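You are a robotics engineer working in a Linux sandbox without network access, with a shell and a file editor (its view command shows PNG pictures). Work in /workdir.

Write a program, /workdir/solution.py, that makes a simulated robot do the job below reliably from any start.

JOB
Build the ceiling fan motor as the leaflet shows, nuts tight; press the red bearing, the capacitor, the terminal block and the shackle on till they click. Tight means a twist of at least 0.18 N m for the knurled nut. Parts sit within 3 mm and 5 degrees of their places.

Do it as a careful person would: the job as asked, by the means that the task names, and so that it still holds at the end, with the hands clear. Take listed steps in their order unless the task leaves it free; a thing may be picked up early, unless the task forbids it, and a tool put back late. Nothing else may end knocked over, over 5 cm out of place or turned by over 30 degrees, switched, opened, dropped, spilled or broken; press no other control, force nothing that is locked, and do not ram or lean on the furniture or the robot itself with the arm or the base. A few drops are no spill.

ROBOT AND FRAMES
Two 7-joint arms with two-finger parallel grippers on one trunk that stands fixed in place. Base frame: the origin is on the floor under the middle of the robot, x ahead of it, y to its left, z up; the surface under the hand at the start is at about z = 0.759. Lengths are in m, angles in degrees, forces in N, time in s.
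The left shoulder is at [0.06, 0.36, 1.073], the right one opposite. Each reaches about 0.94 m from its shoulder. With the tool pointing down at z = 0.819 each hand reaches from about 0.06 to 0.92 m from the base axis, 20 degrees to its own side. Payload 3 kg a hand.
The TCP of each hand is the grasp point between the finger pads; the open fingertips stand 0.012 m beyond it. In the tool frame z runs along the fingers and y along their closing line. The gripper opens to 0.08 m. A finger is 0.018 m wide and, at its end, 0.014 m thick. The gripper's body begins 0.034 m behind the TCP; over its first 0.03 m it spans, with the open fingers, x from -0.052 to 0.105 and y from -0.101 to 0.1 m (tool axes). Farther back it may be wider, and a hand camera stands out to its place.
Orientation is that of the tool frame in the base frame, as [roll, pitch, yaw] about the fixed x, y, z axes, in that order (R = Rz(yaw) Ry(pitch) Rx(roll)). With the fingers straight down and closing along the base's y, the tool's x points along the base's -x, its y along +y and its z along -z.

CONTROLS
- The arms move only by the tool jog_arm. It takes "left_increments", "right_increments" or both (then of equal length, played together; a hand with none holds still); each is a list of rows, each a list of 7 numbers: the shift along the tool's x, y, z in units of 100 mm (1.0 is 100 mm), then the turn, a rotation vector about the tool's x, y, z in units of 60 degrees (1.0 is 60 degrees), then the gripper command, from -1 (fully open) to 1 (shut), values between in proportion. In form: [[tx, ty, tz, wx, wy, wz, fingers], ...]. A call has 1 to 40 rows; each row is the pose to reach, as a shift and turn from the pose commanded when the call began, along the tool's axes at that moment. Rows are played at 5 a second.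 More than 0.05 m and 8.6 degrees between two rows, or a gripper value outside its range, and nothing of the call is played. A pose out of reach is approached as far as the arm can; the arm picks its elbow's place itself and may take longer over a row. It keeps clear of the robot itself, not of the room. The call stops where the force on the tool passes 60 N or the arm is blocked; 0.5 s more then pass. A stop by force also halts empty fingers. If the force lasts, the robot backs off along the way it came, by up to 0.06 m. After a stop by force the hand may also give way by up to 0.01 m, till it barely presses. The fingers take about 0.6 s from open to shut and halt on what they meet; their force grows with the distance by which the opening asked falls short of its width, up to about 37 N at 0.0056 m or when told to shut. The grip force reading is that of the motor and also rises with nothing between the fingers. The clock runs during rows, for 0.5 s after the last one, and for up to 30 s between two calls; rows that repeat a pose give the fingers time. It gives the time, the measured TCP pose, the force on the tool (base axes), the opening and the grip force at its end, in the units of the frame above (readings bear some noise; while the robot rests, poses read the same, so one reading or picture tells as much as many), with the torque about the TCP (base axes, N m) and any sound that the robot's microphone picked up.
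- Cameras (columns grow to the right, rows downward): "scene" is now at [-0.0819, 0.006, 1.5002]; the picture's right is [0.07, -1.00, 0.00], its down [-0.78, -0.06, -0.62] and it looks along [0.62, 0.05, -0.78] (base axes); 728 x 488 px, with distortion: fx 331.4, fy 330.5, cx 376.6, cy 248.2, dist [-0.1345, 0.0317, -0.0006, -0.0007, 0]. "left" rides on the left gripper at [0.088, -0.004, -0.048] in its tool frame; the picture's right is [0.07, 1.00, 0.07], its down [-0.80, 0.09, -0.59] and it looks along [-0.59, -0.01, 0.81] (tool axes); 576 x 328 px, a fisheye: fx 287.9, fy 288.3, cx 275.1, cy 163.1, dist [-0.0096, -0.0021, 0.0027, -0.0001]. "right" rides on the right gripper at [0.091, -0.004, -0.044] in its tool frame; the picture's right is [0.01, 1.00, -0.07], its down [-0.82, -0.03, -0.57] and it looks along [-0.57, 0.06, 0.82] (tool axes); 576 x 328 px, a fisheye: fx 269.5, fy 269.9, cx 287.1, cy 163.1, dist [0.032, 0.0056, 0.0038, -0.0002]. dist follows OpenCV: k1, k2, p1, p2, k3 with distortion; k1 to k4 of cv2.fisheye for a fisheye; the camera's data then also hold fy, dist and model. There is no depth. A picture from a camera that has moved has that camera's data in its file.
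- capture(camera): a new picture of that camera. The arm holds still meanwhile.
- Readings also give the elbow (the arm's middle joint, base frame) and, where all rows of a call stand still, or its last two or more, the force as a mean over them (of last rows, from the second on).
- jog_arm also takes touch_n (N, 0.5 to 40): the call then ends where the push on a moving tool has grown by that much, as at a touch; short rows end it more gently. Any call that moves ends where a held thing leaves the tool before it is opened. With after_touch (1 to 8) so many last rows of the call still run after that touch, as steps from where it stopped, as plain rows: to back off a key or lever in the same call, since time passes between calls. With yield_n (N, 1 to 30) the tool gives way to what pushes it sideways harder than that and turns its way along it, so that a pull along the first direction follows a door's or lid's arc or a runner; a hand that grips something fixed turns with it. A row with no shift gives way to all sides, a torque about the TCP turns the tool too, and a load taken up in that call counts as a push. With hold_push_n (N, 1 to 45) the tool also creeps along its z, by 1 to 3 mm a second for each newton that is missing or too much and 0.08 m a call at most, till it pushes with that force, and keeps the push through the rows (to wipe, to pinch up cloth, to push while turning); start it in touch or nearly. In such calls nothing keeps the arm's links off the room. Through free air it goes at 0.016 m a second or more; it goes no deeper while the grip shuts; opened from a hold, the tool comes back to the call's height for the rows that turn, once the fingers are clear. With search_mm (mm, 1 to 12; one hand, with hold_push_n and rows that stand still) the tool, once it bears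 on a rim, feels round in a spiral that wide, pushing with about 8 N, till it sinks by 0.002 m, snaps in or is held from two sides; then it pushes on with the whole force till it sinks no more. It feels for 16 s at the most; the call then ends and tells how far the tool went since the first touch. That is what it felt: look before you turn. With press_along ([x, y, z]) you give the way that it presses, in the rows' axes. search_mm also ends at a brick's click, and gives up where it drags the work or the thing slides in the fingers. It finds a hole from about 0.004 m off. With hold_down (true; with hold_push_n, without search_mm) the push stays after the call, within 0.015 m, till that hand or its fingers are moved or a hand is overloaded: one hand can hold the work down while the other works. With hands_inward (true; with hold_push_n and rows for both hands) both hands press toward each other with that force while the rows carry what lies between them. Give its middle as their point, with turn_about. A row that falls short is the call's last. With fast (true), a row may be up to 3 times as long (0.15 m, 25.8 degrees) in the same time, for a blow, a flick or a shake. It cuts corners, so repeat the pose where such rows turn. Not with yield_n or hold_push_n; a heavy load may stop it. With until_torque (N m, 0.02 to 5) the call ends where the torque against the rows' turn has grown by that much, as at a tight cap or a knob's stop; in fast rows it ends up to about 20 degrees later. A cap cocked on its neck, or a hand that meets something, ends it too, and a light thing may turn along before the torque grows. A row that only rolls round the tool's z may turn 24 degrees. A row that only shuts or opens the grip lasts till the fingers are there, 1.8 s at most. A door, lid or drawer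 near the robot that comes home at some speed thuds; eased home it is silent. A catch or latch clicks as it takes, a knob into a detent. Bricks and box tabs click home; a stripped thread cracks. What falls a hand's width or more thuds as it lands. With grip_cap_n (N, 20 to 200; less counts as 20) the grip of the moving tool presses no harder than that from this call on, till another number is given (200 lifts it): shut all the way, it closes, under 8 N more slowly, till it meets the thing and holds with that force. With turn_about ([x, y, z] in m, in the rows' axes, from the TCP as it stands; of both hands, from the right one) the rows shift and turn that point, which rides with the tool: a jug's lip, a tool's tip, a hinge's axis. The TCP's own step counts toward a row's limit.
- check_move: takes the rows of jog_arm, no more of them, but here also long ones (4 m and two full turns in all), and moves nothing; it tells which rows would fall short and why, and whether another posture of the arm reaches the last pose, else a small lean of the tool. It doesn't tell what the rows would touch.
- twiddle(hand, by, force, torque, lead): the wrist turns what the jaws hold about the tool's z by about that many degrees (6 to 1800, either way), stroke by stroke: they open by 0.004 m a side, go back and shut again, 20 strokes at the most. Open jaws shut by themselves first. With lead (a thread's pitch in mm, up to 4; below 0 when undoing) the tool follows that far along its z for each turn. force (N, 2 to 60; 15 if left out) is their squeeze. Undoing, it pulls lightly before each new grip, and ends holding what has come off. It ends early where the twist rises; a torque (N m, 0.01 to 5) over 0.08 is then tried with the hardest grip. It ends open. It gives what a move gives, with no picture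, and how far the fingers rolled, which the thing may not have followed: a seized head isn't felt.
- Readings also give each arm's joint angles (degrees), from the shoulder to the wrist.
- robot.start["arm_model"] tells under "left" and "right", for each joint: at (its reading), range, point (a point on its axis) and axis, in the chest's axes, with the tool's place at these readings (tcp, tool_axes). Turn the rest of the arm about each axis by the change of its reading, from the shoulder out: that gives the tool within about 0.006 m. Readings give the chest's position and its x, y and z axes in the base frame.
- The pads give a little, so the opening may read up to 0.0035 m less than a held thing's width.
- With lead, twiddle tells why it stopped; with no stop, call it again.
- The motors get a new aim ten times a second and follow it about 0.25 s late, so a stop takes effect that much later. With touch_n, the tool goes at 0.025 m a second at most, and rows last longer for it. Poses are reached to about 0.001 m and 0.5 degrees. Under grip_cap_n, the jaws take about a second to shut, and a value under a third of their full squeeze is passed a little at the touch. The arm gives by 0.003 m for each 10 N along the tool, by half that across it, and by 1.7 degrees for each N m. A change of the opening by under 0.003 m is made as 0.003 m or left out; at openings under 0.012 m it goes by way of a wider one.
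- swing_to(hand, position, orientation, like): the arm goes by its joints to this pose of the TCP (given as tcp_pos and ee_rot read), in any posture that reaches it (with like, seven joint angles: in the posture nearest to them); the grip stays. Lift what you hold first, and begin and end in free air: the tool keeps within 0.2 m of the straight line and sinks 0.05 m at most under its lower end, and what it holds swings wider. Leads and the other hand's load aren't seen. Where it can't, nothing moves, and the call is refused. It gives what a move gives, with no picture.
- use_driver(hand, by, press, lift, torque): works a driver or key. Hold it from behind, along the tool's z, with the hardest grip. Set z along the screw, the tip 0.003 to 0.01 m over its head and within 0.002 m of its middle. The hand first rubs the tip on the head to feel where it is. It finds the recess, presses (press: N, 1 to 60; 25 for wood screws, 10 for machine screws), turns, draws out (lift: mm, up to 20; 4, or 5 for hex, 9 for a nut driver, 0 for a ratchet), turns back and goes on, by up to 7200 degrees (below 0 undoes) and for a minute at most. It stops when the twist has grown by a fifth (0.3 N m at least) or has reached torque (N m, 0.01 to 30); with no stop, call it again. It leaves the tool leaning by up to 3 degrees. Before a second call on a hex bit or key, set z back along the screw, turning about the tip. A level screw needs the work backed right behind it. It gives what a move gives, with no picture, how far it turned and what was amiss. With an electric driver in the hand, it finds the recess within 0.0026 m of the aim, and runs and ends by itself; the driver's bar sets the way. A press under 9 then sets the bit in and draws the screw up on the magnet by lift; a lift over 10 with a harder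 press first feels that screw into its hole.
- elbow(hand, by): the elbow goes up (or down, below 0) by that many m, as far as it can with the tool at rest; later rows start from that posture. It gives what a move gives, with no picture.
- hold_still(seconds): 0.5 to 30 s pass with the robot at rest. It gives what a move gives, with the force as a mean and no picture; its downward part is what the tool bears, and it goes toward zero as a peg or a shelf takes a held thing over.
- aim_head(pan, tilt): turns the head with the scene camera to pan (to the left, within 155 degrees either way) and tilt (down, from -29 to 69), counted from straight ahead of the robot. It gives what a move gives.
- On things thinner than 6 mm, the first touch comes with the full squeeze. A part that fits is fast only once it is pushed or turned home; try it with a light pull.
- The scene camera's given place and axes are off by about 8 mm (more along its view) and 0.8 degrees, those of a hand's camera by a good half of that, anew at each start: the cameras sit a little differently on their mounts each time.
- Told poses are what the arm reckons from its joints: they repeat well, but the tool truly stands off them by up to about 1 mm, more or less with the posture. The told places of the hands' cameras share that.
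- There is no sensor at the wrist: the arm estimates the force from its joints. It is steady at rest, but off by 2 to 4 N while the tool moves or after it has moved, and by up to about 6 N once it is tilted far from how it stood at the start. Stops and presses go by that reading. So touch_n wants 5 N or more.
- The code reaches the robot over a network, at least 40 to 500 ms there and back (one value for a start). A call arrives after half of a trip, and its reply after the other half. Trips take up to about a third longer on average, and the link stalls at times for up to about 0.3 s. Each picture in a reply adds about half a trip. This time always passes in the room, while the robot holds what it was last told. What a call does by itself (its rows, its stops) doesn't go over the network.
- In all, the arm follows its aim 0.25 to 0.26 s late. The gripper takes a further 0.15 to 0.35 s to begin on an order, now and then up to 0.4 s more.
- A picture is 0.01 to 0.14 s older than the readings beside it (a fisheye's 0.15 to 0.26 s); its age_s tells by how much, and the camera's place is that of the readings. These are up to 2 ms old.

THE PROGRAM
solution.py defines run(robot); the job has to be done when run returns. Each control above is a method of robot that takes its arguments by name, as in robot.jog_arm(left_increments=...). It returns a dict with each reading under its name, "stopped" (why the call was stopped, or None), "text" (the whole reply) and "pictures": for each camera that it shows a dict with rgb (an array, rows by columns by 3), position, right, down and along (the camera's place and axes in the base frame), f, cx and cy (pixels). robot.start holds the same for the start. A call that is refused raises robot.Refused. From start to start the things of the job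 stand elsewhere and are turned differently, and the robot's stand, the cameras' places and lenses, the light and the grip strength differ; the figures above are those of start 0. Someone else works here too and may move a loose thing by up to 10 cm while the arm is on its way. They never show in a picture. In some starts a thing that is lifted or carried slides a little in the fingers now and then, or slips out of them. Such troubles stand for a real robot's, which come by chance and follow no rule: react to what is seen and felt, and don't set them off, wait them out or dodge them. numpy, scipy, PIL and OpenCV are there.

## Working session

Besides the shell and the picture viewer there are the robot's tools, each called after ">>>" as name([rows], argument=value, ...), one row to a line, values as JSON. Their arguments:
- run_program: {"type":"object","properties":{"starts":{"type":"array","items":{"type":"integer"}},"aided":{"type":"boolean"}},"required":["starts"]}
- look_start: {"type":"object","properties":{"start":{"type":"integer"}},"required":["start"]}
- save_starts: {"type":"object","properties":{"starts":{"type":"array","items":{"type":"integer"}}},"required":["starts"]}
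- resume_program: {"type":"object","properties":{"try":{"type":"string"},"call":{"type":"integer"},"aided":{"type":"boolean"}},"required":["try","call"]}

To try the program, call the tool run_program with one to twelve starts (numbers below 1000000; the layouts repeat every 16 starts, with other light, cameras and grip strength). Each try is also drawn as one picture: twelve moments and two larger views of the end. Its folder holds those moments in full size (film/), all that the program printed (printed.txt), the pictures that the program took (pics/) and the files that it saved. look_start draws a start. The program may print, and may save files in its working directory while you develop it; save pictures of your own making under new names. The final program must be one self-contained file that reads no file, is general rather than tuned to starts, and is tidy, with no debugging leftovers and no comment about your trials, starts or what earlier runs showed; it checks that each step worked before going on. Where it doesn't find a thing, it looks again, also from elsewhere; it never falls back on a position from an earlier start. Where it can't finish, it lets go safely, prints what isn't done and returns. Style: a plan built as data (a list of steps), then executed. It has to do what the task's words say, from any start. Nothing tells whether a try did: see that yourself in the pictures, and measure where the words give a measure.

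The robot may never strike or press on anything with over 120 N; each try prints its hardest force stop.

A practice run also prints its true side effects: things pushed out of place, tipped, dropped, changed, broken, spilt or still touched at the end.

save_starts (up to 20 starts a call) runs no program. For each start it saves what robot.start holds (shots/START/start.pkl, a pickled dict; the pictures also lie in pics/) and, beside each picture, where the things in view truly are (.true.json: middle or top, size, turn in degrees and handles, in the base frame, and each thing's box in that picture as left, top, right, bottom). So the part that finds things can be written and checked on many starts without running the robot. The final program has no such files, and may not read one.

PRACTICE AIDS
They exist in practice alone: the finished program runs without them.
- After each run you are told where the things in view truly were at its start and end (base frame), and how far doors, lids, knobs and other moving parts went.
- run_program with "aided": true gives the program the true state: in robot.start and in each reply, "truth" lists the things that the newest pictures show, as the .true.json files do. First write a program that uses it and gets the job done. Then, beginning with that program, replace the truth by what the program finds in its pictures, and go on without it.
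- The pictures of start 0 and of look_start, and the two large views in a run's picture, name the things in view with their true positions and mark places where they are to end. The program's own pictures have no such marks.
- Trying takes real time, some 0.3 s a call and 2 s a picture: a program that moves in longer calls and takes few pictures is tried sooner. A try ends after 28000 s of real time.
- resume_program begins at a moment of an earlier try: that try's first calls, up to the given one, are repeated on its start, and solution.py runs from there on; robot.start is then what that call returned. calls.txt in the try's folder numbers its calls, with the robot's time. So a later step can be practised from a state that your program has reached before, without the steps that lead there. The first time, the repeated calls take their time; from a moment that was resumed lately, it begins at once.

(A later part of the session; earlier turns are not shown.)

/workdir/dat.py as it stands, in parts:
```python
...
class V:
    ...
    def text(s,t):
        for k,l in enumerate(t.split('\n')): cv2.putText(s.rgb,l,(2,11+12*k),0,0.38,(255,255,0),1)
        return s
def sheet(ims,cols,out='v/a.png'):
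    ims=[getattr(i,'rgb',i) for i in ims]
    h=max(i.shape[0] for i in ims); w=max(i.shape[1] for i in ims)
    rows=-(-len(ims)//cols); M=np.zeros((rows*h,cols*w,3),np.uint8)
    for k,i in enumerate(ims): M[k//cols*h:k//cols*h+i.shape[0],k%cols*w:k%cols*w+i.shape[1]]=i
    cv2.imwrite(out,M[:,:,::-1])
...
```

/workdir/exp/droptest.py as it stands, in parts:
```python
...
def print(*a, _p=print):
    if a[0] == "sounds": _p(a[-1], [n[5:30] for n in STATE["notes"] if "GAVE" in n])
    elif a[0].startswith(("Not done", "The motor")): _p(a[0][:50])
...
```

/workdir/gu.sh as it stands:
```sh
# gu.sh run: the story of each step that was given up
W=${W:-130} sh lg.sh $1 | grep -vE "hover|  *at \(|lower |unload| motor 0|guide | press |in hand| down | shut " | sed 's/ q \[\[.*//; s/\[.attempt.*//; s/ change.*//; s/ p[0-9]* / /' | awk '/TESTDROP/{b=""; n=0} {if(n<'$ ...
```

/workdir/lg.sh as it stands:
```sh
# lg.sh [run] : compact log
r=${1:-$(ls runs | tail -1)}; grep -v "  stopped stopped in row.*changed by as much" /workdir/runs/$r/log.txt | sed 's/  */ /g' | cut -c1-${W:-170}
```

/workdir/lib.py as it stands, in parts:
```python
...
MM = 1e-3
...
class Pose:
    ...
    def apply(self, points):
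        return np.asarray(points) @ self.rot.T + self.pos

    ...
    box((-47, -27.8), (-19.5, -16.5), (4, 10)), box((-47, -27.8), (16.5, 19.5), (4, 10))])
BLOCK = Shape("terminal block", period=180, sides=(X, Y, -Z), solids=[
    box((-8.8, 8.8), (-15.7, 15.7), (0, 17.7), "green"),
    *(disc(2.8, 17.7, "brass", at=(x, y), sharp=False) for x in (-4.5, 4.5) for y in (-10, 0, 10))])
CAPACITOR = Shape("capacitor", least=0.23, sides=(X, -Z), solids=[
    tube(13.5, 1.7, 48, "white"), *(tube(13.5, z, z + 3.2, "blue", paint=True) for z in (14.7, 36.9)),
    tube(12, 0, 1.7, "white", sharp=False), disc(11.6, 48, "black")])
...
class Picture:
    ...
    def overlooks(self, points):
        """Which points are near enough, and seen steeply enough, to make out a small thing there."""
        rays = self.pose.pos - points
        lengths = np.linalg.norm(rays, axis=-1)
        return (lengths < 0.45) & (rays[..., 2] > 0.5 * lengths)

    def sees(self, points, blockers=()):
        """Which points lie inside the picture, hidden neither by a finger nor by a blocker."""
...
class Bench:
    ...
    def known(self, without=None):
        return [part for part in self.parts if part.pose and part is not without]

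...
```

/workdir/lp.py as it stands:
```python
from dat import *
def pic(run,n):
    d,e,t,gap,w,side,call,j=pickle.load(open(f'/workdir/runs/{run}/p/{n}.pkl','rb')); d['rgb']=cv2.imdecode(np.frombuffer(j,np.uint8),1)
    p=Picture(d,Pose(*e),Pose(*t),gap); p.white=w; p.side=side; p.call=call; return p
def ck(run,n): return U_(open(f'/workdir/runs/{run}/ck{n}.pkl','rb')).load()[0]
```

View /workdir/v/a.png

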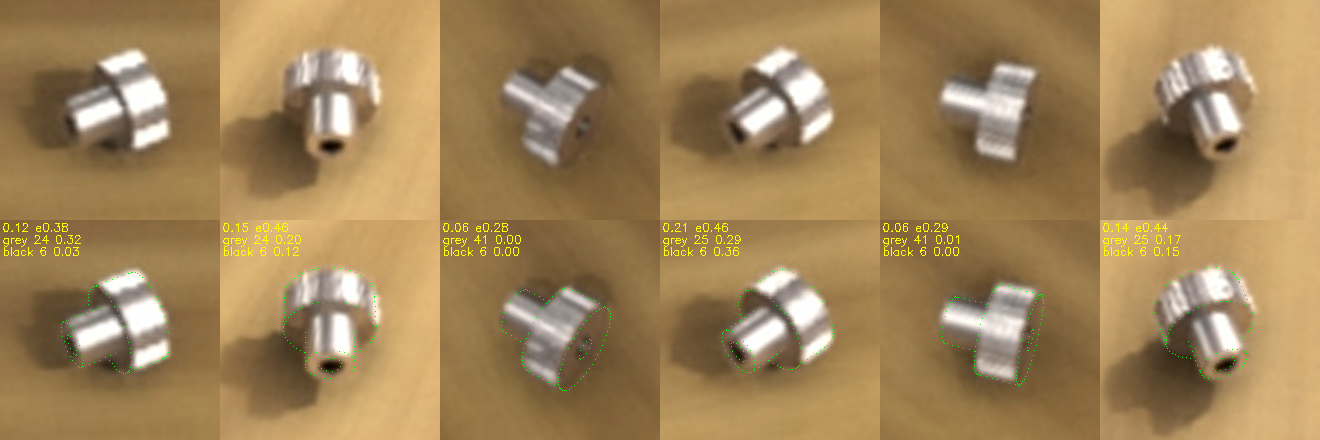

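```bash
cd /workdir; for s in 43 49 52 53; do echo == $s; W=120 sh gu.sh 043_start$s 9; done; echo == 48;  W=120 sh gu.sh 043_start48 9 | tail -11;  echo == 47; W=120 sh gu.sh 043_start47 9 | tail -11
```

```text
== 43

 532 838 examine washer 0.60 (642.3 178.9 781.3) tilt 0.00 yaw -0.28
 532 838 plan washer left cost 35.95 pitch 8.94 open 29.00 yaws -356.16 -356.31 tilts 8.94 8.94 rise 11.60
 539 850 gripped True 16.40 18.00 (0.4 -0.1 0.5) 50.00
 565 883 inspect 0.50 0.50 (-1.0 1.5 1.7) tilt 2.83 yaw -0.62 TRUE d[-0.7, -1.1, -1.4] yaw 13.0 tilt 0 z [0.82, 0.8
 565 883 NOTE GAVE UP put on washer 3
... 5  565 883 NOTE GAVE UP put on washer 3
== 49

 487 733 NOTE TESTDROP 4 21 (689.8 175.0 859.3)
 487 733 TROUBLE put on washer 1 the left arm did not get through (test drop) 
 494 741 inspect 0.06 0.09 (5.5 3.3 -0.6) tilt 11.69 yaw 0.41 TRUE d[25.6, 212.4, -48.7] yaw -170.0 tilt 0 z [0.769
 503 755 found washer (685.2 198.9 769.3) tilt 0.00 [0.59, 0.49, 0.5, 0.5, 0.51, 0.0]
 510 769 examine washer 0.63 (685.6 198.9 770.7) tilt 0.00 yaw -0.25
 510 769 TROUBLE put on washer 1 there is no way to grip the washer 
 518 792 examine washer 0.58 (685.3 198.4 769.3) tilt 0.00 yaw -0.04
 518 792 TROUBLE put on washer 1 there is no way to grip the washer 
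 526 814 examine washer 0.63 (685.7 199.2 770.5) tilt 0.00 yaw 0.81
... 11  526 814 NOTE GAVE UP put on washer 1

 584 907 NOTE TESTDROP 5 11 (654.7 124.3 861.8)
 584 907 TROUBLE put on washer 3 the left arm did not get through (test drop) 
 591 916 inspect 0.06 0.06 (-0.2 0.4 11.6) tilt 10.51 yaw -0.13 TRUE d[4.8, 48.2, -69.9] yaw 37.0 tilt 180 z [0.76,
 600 929 found washer (661.8 161.5 760.3) tilt 0.00 [0.43, 0.81, 0.49, 0.03, 0.0, 0.0]
 607 943 examine washer 0.81 (661.7 161.4 760.3) tilt 0.00 yaw 0.52
 607 943 TROUBLE put on washer 3 there is no way to grip the washer 
 615 966 examine washer 0.80 (661.8 161.5 760.3) tilt 0.00 yaw -0.95
 615 966 TROUBLE put on washer 3 there is no way to grip the washer 
 623 989 examine washer 0.80 (661.7 161.4 760.3) tilt 0.00 yaw -2.16
... 11  623 989 NOTE GAVE UP put on washer 3
== 52

 567 826 NOTE TESTDROP 4 16 (512.9 190.2 874.0)
 567 826 TROUBLE put on washer 2 the left arm did not get through (test drop) 
 574 834 inspect 0.10 0.13 (-1.0 -5.3 2.6) tilt 18.04 yaw 1.58 TRUE d[108.3, 82.7, -42.6] yaw -15.0 tilt 0 z [0.777
 583 847 rummaged washer 0 None None 0
 629 896 TROUBLE put on washer 2 the washer is not to be seen 
 635 904 inspect 0.08 0.05 (3.9 -3.3 1.5) tilt 31.60 yaw 0.02 TRUE d[102.8, 80.7, -41.5] yaw -15.0 tilt 0 z [0.777,
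 644 917 rummaged washer 0 None None 0
 690 966 TROUBLE put on washer 2 the washer is not to be seen 
 696 974 inspect 0.08 0.00 (3.8 -3.5 1.1) tilt 19.21 yaw 0.05 TRUE d[102.7, 80.9, -41.1] yaw -15.0 tilt 0 z [0.777,
... 12  751 1040 NOTE GAVE UP put on washer 2

 769 1067 NOTE TESTDROP 4 10 (543.3 136.6 859.4)
 769 1067 TROUBLE put on washer 3 the left arm did not get through (test drop) 
 776 1074 inspect 0.10 0.12 (4.2 -2.2 8.2) tilt 34.52 yaw 6.62 TRUE d[-13.1, 43.5, -57.0] yaw -15.0 tilt 6 z [0.766
 785 1087 found washer (538.3 165.0 768.0) tilt 0.00 [0.64, 0.57, 0.63, 0.0, 0.23, 0.25]
 792 1097 examine washer 0.56 (538.3 164.6 768.0) tilt 0.00 yaw -0.51
 792 1097 TROUBLE put on washer 3 there is no way to grip the washer 
 800 1119 examine washer 0.56 (538.2 165.0 768.0) tilt 0.00 yaw 1.82
 800 1119 TROUBLE put on washer 3 there is no way to grip the washer 
 808 1141 examine washer 0.56 (538.2 164.8 768.0) tilt 0.00 yaw 1.87
... 11  808 1141 NOTE GAVE UP put on washer 3

 926 1320 NOTE TESTDROP 3 10 (441.4 150.4 857.9)
 926 1320 TROUBLE put on nut 2 the left arm did not get through (test drop) 
 933 1328 inspect 0.02 0.02 (-11.5 -0.4 -1.2) tilt 6.38 yaw -0.51 TRUE d[72.2, 51.6, -56.0] yaw 97.0 tilt 65 z [0.7
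 942 1342 rummaged nut 0.17 (340.4 38.8 767.7) 43.10 12
 988 1416 TROUBLE put on nut 2 the nut is not to be seen 
 994 1428 inspect 0.01 0.02 (-4.3 -4.6 9.6) tilt 20.11 yaw 2.57 TRUE d[62.9, 57.7, -66.2] yaw 97.0 tilt 65 z [0.76,
1003 1442 rummaged nut 0.17 (480.1 178.5 779.9) 65.90 12
1049 1513 TROUBLE put on nut 2 the nut is not to be seen 
1055 1525 inspect 0.01 0.02 (-1.8 -2.7 -5.4) tilt 5.80 yaw 0.59 TRUE d[63.5, 54.7, -51.8] yaw 97.0 tilt 65 z [0.76,
... 12 1110 1607 NOTE GAVE UP put on nut 2
== 53

 477 739 NOTE TESTDROP 7 13 (506.0 6.5 848.9)
 477 739 TROUBLE put on washer 2 the left arm did not get through (test drop) 
 484 747 inspect 0.03 0.06 (1.2 -6.6 -1.4) tilt 18.63 yaw 1.71 TRUE d[20.5, 22.9, 2.0] yaw -127.0 tilt 0 z [0.81, 0
 493 760 found washer (635.0 -197.9 764.4) tilt 32.76 [0.36, 0.36, 0.36, 0.59, 0.24, 0.24]
 502 775 examine washer 0.07 (633.8 -194.9 763.9) tilt 73.04 yaw 1.36
 513 791 found washer (639.7 -196.6 765.8) tilt 31.95 [0.41, 0.42, 0.41, 0.57, 0.26, 0.23]
 522 806 examine washer 0.05 (639.4 -194.0 765.7) tilt 65.86 yaw 4.84
 533 823 found washer (637.7 -197.7 765.3) tilt 32.17 [0.34, 0.34, 0.34, 0.58, 0.26, 0.02]
 542 838 examine washer 0.03 (636.2 -196.0 764.2) tilt 64.27 yaw 7.13
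... 29  659 1008 NOTE GAVE UP put on washer 2

 703 1074 examine washer 0.73 (613.9 92.7 765.6) tilt 0.00 yaw -1.47
 703 1074 plan washer left cost 13.20 pitch 0.00 open 35.00 yaws -58.75 -45.00 tilts 0.00 0.00 rise 0.00
 709 1084 gripped True 15.80 18.00 (-0.3 0.1 0.9) 55.20
 723 1102 examine washer 0.77 (500.1 193.9 758.4) tilt 0.00 yaw 13.83
 723 1102 TROUBLE put on washer 4 there is no way to grip the washer 
 729 1120 examine washer 0.79 (500.0 194.0 758.0) tilt 0.00 yaw -0.59
 729 1120 TROUBLE put on washer 4 there is no way to grip the washer 
 735 1136 examine washer 0.79 (500.2 193.9 758.0) tilt 0.00 yaw 2.17
 735 1136 TROUBLE put on washer 4 there is no way to grip the washer 
... 12  741 1153 NOTE GAVE UP put on washer 4

 757 1184 NOTE TESTDROP 7 19 (611.5 -9.6 876.3)
 757 1184 TROUBLE put on nut 1 the left arm did not get through (test drop) 
 764 1193 inspect 0.03 0.07 (5.5 3.4 18.5) tilt 17.81 yaw -1.02 TRUE d[-199.8, 100.6, -84.7] yaw 93.0 tilt 0 z [0.7
 773 1208 rummaged nut 0.10 (720.8 -117.3 761.3) 90.00 12
 819 1281 TROUBLE put on nut 1 the nut is not to be seen 
 825 1295 inspect 0.01 0.04 (-0.7 -0.3 -6.6) tilt 8.49 yaw 1.21 TRUE d[-195.7, 100.2, -60.1] yaw 93.0 tilt 0 z [0.7
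 835 1311 rummaged nut 0.07 (708.5 -127.4 765.5) 45.12 12
 882 1386 TROUBLE put on nut 1 the nut is not to be seen 
 888 1400 inspect 0.01 0.02 (7.8 5.0 16.7) tilt 6.51 yaw 0.39 TRUE d[-203.9, 96.4, -83.4] yaw 93.0 tilt 0 z [0.751,
... 12  945 1491 NOTE GAVE UP put on nut 1
== 48

 822 1350 NOTE TESTDROP 10 16 (527.3 30.9 870.8)
 822 1350 TROUBLE put on nut 3 the left arm did not get through (test drop) 
 828 1358 inspect 0.02 0.07 (0.3 9.7 -4.3) tilt 13.85 yaw 0.93 TRUE d[-33.0, 18.4, -2.3] yaw -3.0 tilt 90 z [0.814,
 837 1373 found nut (614.5 236.8 784.4) tilt 51.34 [0.1, 0.47, 0.11, 0.43, 0.47, 0.43]
 844 1391 examine nut 0.15 (622.0 224.1 779.6) tilt 82.28 yaw 173.82
 853 1408 found nut (618.7 242.8 780.3) tilt 51.65 [0.1, 0.09, 0.45, 0.46, 0.44, 0.44]
 860 1425 examine nut 0.13 (619.4 235.3 778.2) tilt 52.37 yaw 164.23
 860 1425 found nut (601.2 140.3 785.9) tilt 46.93 [0.12, 0.38, 0.16, 0.21, 0.0, 0.19]
 868 1444 examine nut 0.18 (612.1 144.3 783.4) tilt 58.46 yaw 134.86
... 22  985 1662 NOTE GAVE UP put on nut 3
== 47

 698 1140 NOTE TESTDROP 11 18 (543.7 -15.8 874.0)
 698 1140 TROUBLE put on nut 1 the left arm did not get through (test drop) 
 704 1147 inspect 0.00 0.03 (6.9 -4.6 10.1) tilt 17.22 yaw -0.40 TRUE d[-126.7, 213.5, -67.4] yaw 71.0 tilt 0 z [0.
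 715 1167 rummaged nut 0.17 (533.9 31.3 845.3) 39.01 11
 759 1248 found nut (762.7 -202.0 785.7) tilt 35.73 [0.13, 0.48, 0.27, 0.17, 0.41, 0.37]
 767 1266 examine nut 0.12 (788.2 -192.2 774.4) tilt 47.23 yaw 134.18
 776 1282 rummaged nut 0.16 (533.2 31.7 846.7) 47.98 8
 820 1358 TROUBLE put on nut 1 the nut is not to be seen 
 826 1372 inspect 0.01 0.03 (-2.9 -1.9 -7.3) tilt 13.85 yaw -0.58 TRUE d[-117.0, 206.2, -50.1] yaw 71.0 tilt 0 z [0
... 15  944 1572 NOTE GAVE UP put on nut 1
```

```bash
cd /workdir; for s in 48 49 52 47; do echo == $s; W=125 sh lg.sh 043_start$s | awk '/==== done 18/{f=1} f' | grep -vE "hover|  *at \(|lower |unload| motor 0|guide | press |in hand| down | shut |carrier 0" | sed 's/ q \[\[.*//; s/\[.attempt.*//; s/ change.*//; s/terminal //' | head -13; done
```

```text
== 48
1152 1936 p264 ==== done 18 slide on the carrier
1158 1945 p266 examine block 0.72 (459.3 -404.9 777.7) tilt 0.00 yaw 27.23
1158 1945 p266 plan block right cost 9.24 pitch 30.00 open 48.40 yaws -332.77 -275.26 tilts 30.00 30.00 rise 0.00
1164 1956 p267 gripped True 30.80 31.40 (0.3 0.5 -0.4) 53.80
1168 1963 p268 NOTE TESTDROP 16 28 (512.3 -81.4 921.1)
1175 1972 p270 inspect 0.12 0.11 (0.6 -0.2 7.6) tilt 4.11 yaw 0.43 TRUE none
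1185 1990 p273 rummaged block 0.62 (513.4 -52.7 839.5) 180.00 12
1192 2019 p275 examine block 0.58 (513.5 -52.8 839.6) tilt 180.00 yaw -10.42
1192 2019 p275 plan block right cost 37.91 pitch 121.00 open 42.00 yaws -10.42 -315.00 tilts 59.00 31.00 rise 1.82
1199 2036 p276 gripped False 41.80 31.00 (-0.5 -0.7 -2.4) 0.00
1209 2050 p278 examine block 0.60 (513.5 -52.6 839.6) tilt 180.00 yaw -10.43
1209 2050 p278 plan block right cost 43.94 pitch 121.00 open 42.00 yaws -10.43 -315.00 tilts 59.00 31.00 rise 1.82
1216 2067 p279 gripped False 41.80 31.00 (0.4 -0.3 -2.7) 0.00
== 49
1044 1646 p224 ==== done 18 slide on the carrier
1050 1655 p226 examine block 0.72 (595.7 -387.2 778.7) tilt 0.00 yaw 162.39
1050 1655 p226 plan block right cost 11.75 pitch 0.00 open 48.40 yaws -17.61 -271.08 tilts 0.00 0.00 rise 0.00
1056 1665 p227 gripped True 31.00 31.40 (-0.4 -0.5 -0.2) 47.40
1060 1673 p228 NOTE TESTDROP 23 31 (598.2 76.8 938.9)
1066 1679 p230 inspect 0.12 0.13 (-0.1 -1.0 4.9) tilt 3.98 yaw -0.26 TRUE none
1078 1701 p233 rummaged block 0.20 (671.1 46.9 834.2) 142.42 2
1130 1782 p249 inspect 0.19 0.24 (1.5 0.7 -10.2) tilt 8.15 yaw 1.27 TRUE none
1137 1792 p251 examine block 0.21 (591.1 88.0 867.5) tilt 0.00 yaw -92.71
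1148 1811 p254 rummaged block 0.26 (670.4 49.8 835.3) 118.65 7
1200 1890 p270 inspect 0.22 0.25 (-2.1 1.7 -6.7) tilt 8.50 yaw 0.31 TRUE none
1206 1898 p272 examine block 0.16 (594.9 87.9 869.3) tilt 0.00 yaw -92.96
1216 1914 p275 rummaged block 0.52 (674.2 47.1 830.9) 111.94 6
== 52
1258 1822 p304 ==== done 18 slide on the carrier
1266 1834 p306 examine block 0.62 (450.8 -353.4 777.1) tilt 0.00 yaw 152.06
1266 1834 p306 plan block right cost 15.68 pitch 15.00 open 42.40 yaws -27.94 -270.97 tilts 15.00 15.00 rise 0.00
1281 1859 p309 gripped True 31.10 31.40 (0.2 -0.5 -0.2) 33.00
1285 1865 p310 NOTE TESTDROP 16 31 (527.7 -40.8 882.7)
1292 1874 p312 inspect 0.21 0.23 (1.4 -1.1 -8.1) tilt 6.93 yaw 0.06 TRUE none
1306 1892 p314 inspect 0.11 0.14 (3.9 0.8 4.5) tilt 10.69 yaw -0.23 TRUE none
1312 1900 p316 inspect 0.13 0.17 (-5.0 0.1 -3.3) tilt 34.55 yaw -0.40 TRUE none
1321 1913 p319 found block (542.8 -52.7 769.6) tilt 156.97 [0.51, 0.51, 0.12, 0.08, 0.08, 0.11]
1328 1930 p321 examine block 0.67 (543.1 -51.8 770.7) tilt 150.53 yaw 87.29
1328 1930 p321 plan block right cost 27.08 pitch 179.47 open 42.00 yaws -272.79 -270.08 tilts 30.00 30.53 rise 0.00
1334 1943 p322 gripped False 42.20 31.00 (-0.0 0.5 -3.4) 0.10
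1345 1961 p324 examine block 0.65 (543.2 -51.9 771.2) tilt 150.66 yaw 86.97
== 47
1144 1880 p281 ==== done 18 slide on the carrier
1151 1892 p283 examine block 0.68 (385.9 -357.2 778.5) tilt 21.87 yaw 114.62
1159 1906 p285 examine block 0.69 (386.0 -357.0 778.1) tilt 21.86 yaw 114.78
1167 1920 p287 examine block 0.66 (385.9 -357.1 778.3) tilt 21.38 yaw 114.51
1175 1935 p289 examine block 0.67 (385.9 -357.0 778.6) tilt 21.93 yaw 114.47
1181 1945 p291 examine capacitor 0.50 (410.9 -329.0 795.5) tilt 0.00 yaw 5.81
1181 1945 p291 plan capacitor right cost 4.56 pitch 15.00 open 44.00 yaws -303.10 -302.14 tilts 15.00 15.00 rise 0.00
1188 1959 p292 gripped True 26.60 27.00 (-0.1 -0.3 0.1) 39.90
1197 1973 p294 ~ ['heard: snap']
1208 1987 p296 inspect 0.48 0.57 (-0.2 -1.0 -0.7) tilt 3.32 yaw 4.78 TRUE none
1214 1996 p298 ==== done 21 set the carrier straight
1220 2006 p300 examine shackle 0.47 (475.9 -385.5 784.0) tilt 90.00 yaw 97.36
1220 2006 p300 plan shackle right cost 11.02 pitch 45.00 open 46.00 yaws -352.64 -315.00 tilts 45.00 45.00 rise 0.00
```

```bash
cd /workdir; W=125 sh lg.sh 043_start43 | awk '/==== done 9/{f=1} /==== done 10/{f=0} f' | grep -vE "hover|  *at \(|lower |unload| motor 0|guide | press |in hand| down | shut |carrier 0" | sed 's/ q \[\[.*//; s/\[.attempt.*//; s/ change.*//; s/terminal //' | head -24; echo; W=125 sh lg.sh 043_start48 | awk '/==== done 7/{f=1} /==== done 11/{f=0} f' | grep -E "inspect|DROP|TROUBLE|done" | sed 's/ q \[\[.*//; s/\[.attempt.*//'
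```

```text
 524 826 p103 ==== done 9 put on washer 2
 532 838 p105 examine washer 0.60 (642.3 178.9 781.3) tilt 0.00 yaw -0.28
 532 838 p105 plan washer left cost 35.95 pitch 8.94 open 29.00 yaws -356.16 -356.31 tilts 8.94 8.94 rise 11.60
 539 850 p106 gripped True 16.40 18.00 (0.4 -0.1 0.5) 50.00
 565 883 p110 inspect 0.50 0.50 (-1.0 1.5 1.7) tilt 2.83 yaw -0.62 TRUE d[-0.7, -1.1, -1.4] yaw 13.0 tilt 0 z [0.82, 0.822]
 565 883 p110 NOTE GAVE UP put on washer 3

 408 669 p92 ==== done 7 put on the upper cover
 438 713 p99 inspect 0.55 0.54 (-0.0 -0.1 -0.1) tilt 11.74 yaw -0.45 TRUE d[-0.3, -0.0, 0.5] yaw 111.0 tilt 0 z [0.818, 0.82]
 438 713 p99 ==== done 8 put on washer 1
 472 764 p106 inspect 0.60 0.60 (1.3 -0.3 -0.6) tilt 6.77 yaw -0.66 TRUE d[-0.2, -0.4, 1.0] yaw -58.0 tilt 0 z [0.818, 0.82]
 472 764 p106 ==== done 9 put on washer 2
 491 793 p110 NOTE TESTDROP 3 11 (553.3 78.3 857.6)
 491 793 p110 TROUBLE put on washer 3 the left arm did not get through (test drop) 
 498 802 p112 inspect 0.15 0.14 (0.4 -0.8 9.7) tilt 9.56 yaw -0.08 TRUE d[9.7, 79.9, -59.3] yaw -151.0 tilt 0 z [0.768, 0.77]
 524 856 p118 TROUBLE put on washer 3 the fingers missed the washer 
 592 973 p127 inspect 0.51 0.52 (-0.4 1.0 -0.0) tilt 4.21 yaw 0.17 TRUE d[0.1, -1.1, 0.4] yaw -163.0 tilt 0 z [0.818, 0.82]
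 592 973 p127 ==== done 10 put on washer 3
 629 1039 p134 inspect 0.53 0.49 (0.4 -0.1 0.5) tilt 23.98 yaw 0.17 TRUE d[0.1, -0.1, -0.1] yaw -149.0 tilt 0 z [0.818, 0.82]
```

```bash
cd /workdir; W=135 sh lg.sh 043_start43 | awk '$1>=545 && $1<=565' | sed 's/ q \[\[.*//; s/\[.attempt.*//' | grep -v "lower" | tail -12; echo; W=135 sh lg.sh 043_start48 | awk '$1>=465 && $1<=472 || $1>=615 && $1<=629' | sed 's/ q \[\[.*//; s/\[.attempt.*//' | grep -v "lower"; echo;  W=135 sh lg.sh 043_start48 | awk '$1>=629 && $1<=822' | grep -E "plan|done|TROUBLE|DROP|inspect|SIDE" | sed 's/ q \[\[.*//; s/\[.attempt.*//'; echo; W=135 sh lg.sh 043_start47 | awk '$1>=1151 && $1<=1152'; W=135 sh lg.sh 043_start48 | awk '$1>=1193 && $1<=1199';  W=135 sh lg.sh 043_start52 | awk '$1>=1329 && $1<=1335'
```

```text
 552 866 p108 at (0.4 -1.1 8.7)
 554 870 p108 at (-0.6 0.6 -0.2)
 555 870 p108 unload (1.0 0.3 -0.5) (667.9 75.0 830.2)
 565 883 p110 inspect 0.50 0.50 (-1.0 1.5 1.7) tilt 2.83 yaw -0.62 TRUE d[-0.7, -1.1, -1.4] yaw 13.0 tilt 0 z [0.82, 0.822]
 565 883 p110 motor 0.40 0.28 (599.2 15.7 811.7) -5.63
 565 883 p110 TROUBLE put on washer 3 there is no room to press the washer 
 565 883 p110 TROUBLE put on washer 3 there is no room to press the washer 
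 565 883 p110 TROUBLE put on washer 3 there is no room to press the washer 
 565 883 p110 TROUBLE put on washer 3 there is no room to press the washer 
 565 883 p110 NOTE GAVE UP put on washer 3
 565 883 p110 ==== done 10 put on washer 3

 472 764 p106 inspect 0.60 0.60 (1.3 -0.3 -0.6) tilt 6.77 yaw -0.66 TRUE d[-0.2, -0.4, 1.0] yaw -58.0 tilt 0 z [0.818, 0.82]
 472 764 p106 motor 0.44 0.46 (475.1 -35.7 809.6) -5.40
 472 764 p106 ==== done 9 put on washer 2
 619 1024 p132 at (-0.2 -0.1 -0.5)
 620 1025 p132 unload (0.1 -1.5 1.9) (403.4 -95.0 826.4)
 629 1039 p134 inspect 0.53 0.49 (0.4 -0.1 0.5) tilt 23.98 yaw 0.17 TRUE d[0.1, -0.1, -0.1] yaw -149.0 tilt 0 z [0.818, 0.82]
 629 1039 p134 motor 0.45 0.42 (474.3 -35.9 809.6) -5.10
 629 1039 p134 ==== done 11 put on washer 4

 629 1039 p134 inspect 0.53 0.49 (0.4 -0.1 0.5) tilt 23.98 yaw 0.17 TRUE d[0.1, -0.1, -0.1] yaw -149.0 tilt 0 z [0.818, 0.82]
 629 1039 p134 ==== done 11 put on washer 4
 636 1050 p136 plan nut right cost 8.99 pitch 0.00 open 42.00 yaws -295.65 -295.10 tilts 0.00 0.00 rise 0.00
 655 1082 p140 NOTE TESTDROP 6 24 (491.2 107.1 852.8)
 655 1082 p140 TROUBLE put on nut 1 the right arm did not get through (test drop) 
 662 1093 p142 inspect 0.03 0.04 (-0.6 -8.5 11.0) tilt 19.15 yaw -2.32 TRUE d[-59.6, 250.9, -68.3] yaw 176.0 tilt 0 z [0.768, 0.791]
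 679 1124 p147 plan nut left cost 6.68 pitch 0.00 open 42.00 yaws -65.65 -65.57 tilts 0.00 0.00 rise 0.00
 715 1177 p154 inspect 0.53 0.54 (-0.4 0.1 0.2) tilt 3.56 yaw 0.20 TRUE d[0.0, -0.9, -0.1] yaw 174.0 tilt 0 z [0.826, 0.849]
 715 1177 p154 ==== done 12 put on nut 1
 722 1189 p156 plan nut left cost 2.82 pitch 15.00 open 42.00 yaws -55.65 -55.35 tilts 15.00 15.00 rise 0.00
 733 1206 p158 NOTE TESTDROP 9 14 (415.0 35.3 871.1)
 733 1206 p158 TROUBLE put on nut 2 the left arm did not get through (test drop) 
 739 1214 p160 inspect 0.02 0.03 (-9.8 -10.0 -6.9) tilt 22.66 yaw -1.71 TRUE d[6.8, 31.5, -51.1] yaw -51.0 tilt 0 z [0.767, 0.79]
 755 1242 p165 plan nut right cost 18.00 pitch 15.00 open 42.00 yaws -240.17 -240.00 tilts 15.00 15.00 rise 0.00
 781 1290 p169 plan nut left cost 0.08 pitch 0.00 open 42.00 yaws -45.65 -45.48 tilts 0.00 0.00 rise 0.00
 806 1326 p174 inspect 0.67 0.66 (0.3 -0.1 0.3) tilt 3.02 yaw 0.85 TRUE d[0.1, -0.1, -0.2] yaw -58.0 tilt 0 z [0.826, 0.849]
 806 1326 p174 ==== done 13 put on nut 2
 812 1335 p176 plan nut left cost 7.08 pitch 15.00 open 42.00 yaws -95.65 -95.30 tilts 15.00 15.00 rise 0.00
 822 1350 p178 NOTE TESTDROP 10 16 (527.3 30.9 870.8)
 822 1350 p178 TROUBLE put on nut 3 the left arm did not get through (test drop) 

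1151 1892 p283 examine terminal block 0.68 (385.9 -357.2 778.5) tilt 21.87 yaw 114.62 change (-0.1 -0.0 0.2)
1151 1892 p283 TROUBLE press on the terminal block there is no way to grip the terminal block ['attempt', 'do', 'fetch', 'plan_detour']
1197 2030 p276 hover 0.74 (-0.1 0.1 0.0) 0.13 (-0.1 0.2 0.0)
1199 2036 p276 down (-0.5 -0.7 -2.4) (0.2 -0.2 -1.4) None
1199 2036 p276 gripped False 41.80 31.00 (-0.5 -0.7 -2.4) 0.00
1332 1936 p322 hover 0.35 (-0.1 0.0 0.0) -0.07 (-0.4 2.1 0.0)
1334 1943 p322 down (-0.0 0.5 -3.4) (-0.3 -0.5 2.6) None
1334 1943 p322 gripped False 42.20 31.00 (-0.0 0.5 -3.4) 0.10
```

```bash
cd /workdir; grep -A12 "^HAND" src/b_parts.py src/e_arm.py src/c_picture.py | cut -d- -f2- | head -30; for s in 47 49 52 53; do grep -E "examine (washer|terminal)|rummaged washer" runs/043_start$s/log.txt | awk '{printf "%s:%s ", $1,$3}'; echo; done; grep " motor 0" runs/043_start48/log.txt | tail -1; cat t53.py
```

```text
18, 18), (-100, 100), (-40, -32.5)), box((-22, 26), (-103, 103), (-110, -40)),
        box((-54, -22), (-19, 19), (-83, -42)), tube(52, -270, -108)]


class Kinematics:
    """Forward and inverse kinematics of one arm, with its elbow kept upright."""
    FOLDED = 0.228  # the wrist stays this far from the plumb line of the shoulder

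    def __init__(self, model, chest):
        self.rest = np.array(model["at"])
        self.limits = np.array(model["range"])
        self.points = chest.apply(model["point"])
        self.axes = unit(np.array(model["axis"]) @ chest.rot.T)
529:p121 562:p128 595:p135 630:p144 638:p146 646:p148 652:p150 1151:p283 1159:p285 1167:p287 1175:p289 
477:p98 510:p107 518:p109 526:p111 534:p113 574:p120 607:p129 615:p131 623:p133 630:p135 1050:p226 1137:p251 1206:p272 1225:p277 
516:p112 557:p119 583:p126 644:p145 705:p164 758:p180 792:p189 800:p191 808:p193 816:p195 1266:p306 1328:p321 1345:p324 
405:p88 461:p97 502:p108 522:p113 542:p118 570:p125 581:p128 587:p130 643:p144 651:p146 659:p148 669:p150 703:p157 723:p161 729:p163 735:p165 741:p167 1182:p276 
1444 2446 p321 motor 0.45 0.50 (475.3 -36.3 809.6) -5.52
from t46 import *
L=int(sys.argv[1]); shop=state(L,10); b=shop.bench; f=make_plan()[10]; p=f.part=f.choose_part(b)
out=[]
for x in range(130,-140,-20):
    row=''
    for y in range(260,60,-20):
        pt=b.frame.apply(np.array([x,y,-100])*MM); r=b.relief(without=p); z=r.depth(pt+9*MM*spokes(8)).max()
        if z>0.08 or np.hypot(x,y)<103: row+=' '; continue
        p.pose=Pose(pt+z*Z,b.frame.rot)
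        try: row+='.s'[int(plan_detour(b,shop.arms,p,[]).grasp.sweep!=0)]
        except Trouble: row+='X'
    print('%4d'%x,row,flush=True)
```

```bash
cd /workdir; grep -B2 -A2 "^HAND" src/e_arm.py; cat > t64.py <<'E'
from lp import *
L=[(47,144),(49,107),(49,129),(52,125),(52,189),(53,157),(53,161),(47,283),(48,320)]
sheet([cv2.putText(pic('043_start%d'%s,n).rgb.copy(),'%d/%d'%(s,n),(5,20),0,.6,(255,255,0),1) for s,n in L],3)
E
python t64.py
```

```text
FINGERTIP = 12 * MM  # beyond the TCP
HALF_PAD = 9 * MM
HAND = [box((-18, 18), (-100, 100), (-40, -32.5)), box((-22, 26), (-103, 103), (-110, -40)),
        box((-54, -22), (-19, 19), (-83, -42)), tube(52, -270, -108)]
```

View /workdir/v/a.png

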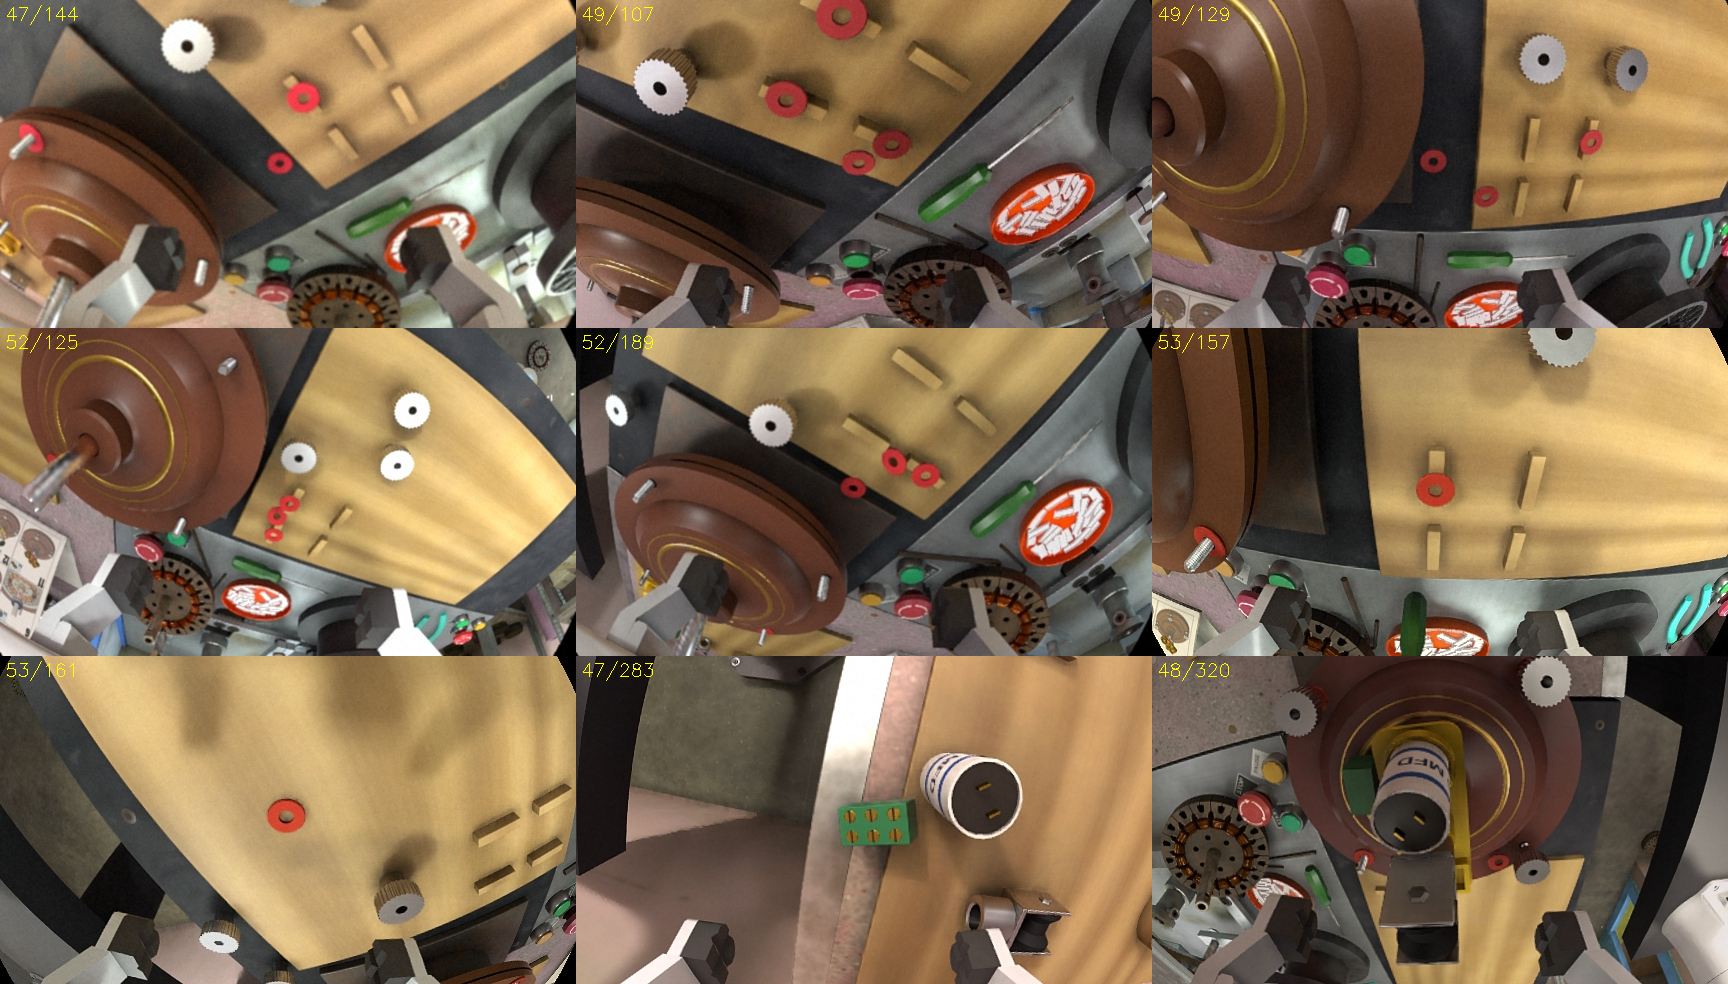

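```bash
cd /workdir; cat > t64.py <<'E'
from lp import *
ims=[]
b=ck('043_start48',9).bench; pt=b.housing.pose.apply(np.array([-65,65,10])*MM)
for n in range(100,180):
    p=pic('043_start48',n)
    if p.overlooks(pt) and p.sees(pt[None])[0] and np.linalg.norm(p.pose.pos-pt)<.27: ims.append(V(p,pt,.04,110).text(str(n)))
ims=ims[:8]+ims[8::2][:22]
for k in (1,4,7,12,17,18):
    b=ck('043_start47',k).bench; print(k,[(p.middle*1000).round().tolist()+[round(p.pose.tilt)] for p in b.known() if p.shape in (BLOCK,CAPACITOR)], b.frame.pos)
pt=np.array([.386,-.357,.778])
for n in range(17,284):
    p=pic('043_start47',n)
    if p.overlooks(pt) and p.sees(pt[None])[0] and np.linalg.norm(p.pose.pos-pt)<.3: ims.append(V(p,pt,.09,110).text(str(n)))
sheet(ims[:60],15)
E
python t64.py
```

```text
1 [[386.0, -357.0, 778.0, 22], [411.0, -329.0, 796.0, 0]] [0.47689918 0.00903888 0.8135    ]
4 [[386.0, -357.0, 778.0, 22], [411.0, -329.0, 796.0, 0]] [0.47689918 0.00903888 0.8135    ]
7 [[386.0, -357.0, 778.0, 22], [411.0, -329.0, 796.0, 0]] [0.47689918 0.00903888 0.8135    ]
12 [[386.0, -357.0, 778.0, 22], [411.0, -329.0, 796.0, 0]] [0.47689918 0.00903888 0.8135    ]
17 [[386.0, -357.0, 778.0, 22], [411.0, -329.0, 796.0, 0]] [0.47689918 0.00903888 0.8135    ]
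18 [[386.0, -357.0, 778.0, 22], [411.0, -329.0, 796.0, 0]] [0.47689918 0.00903888 0.8135    ]
```

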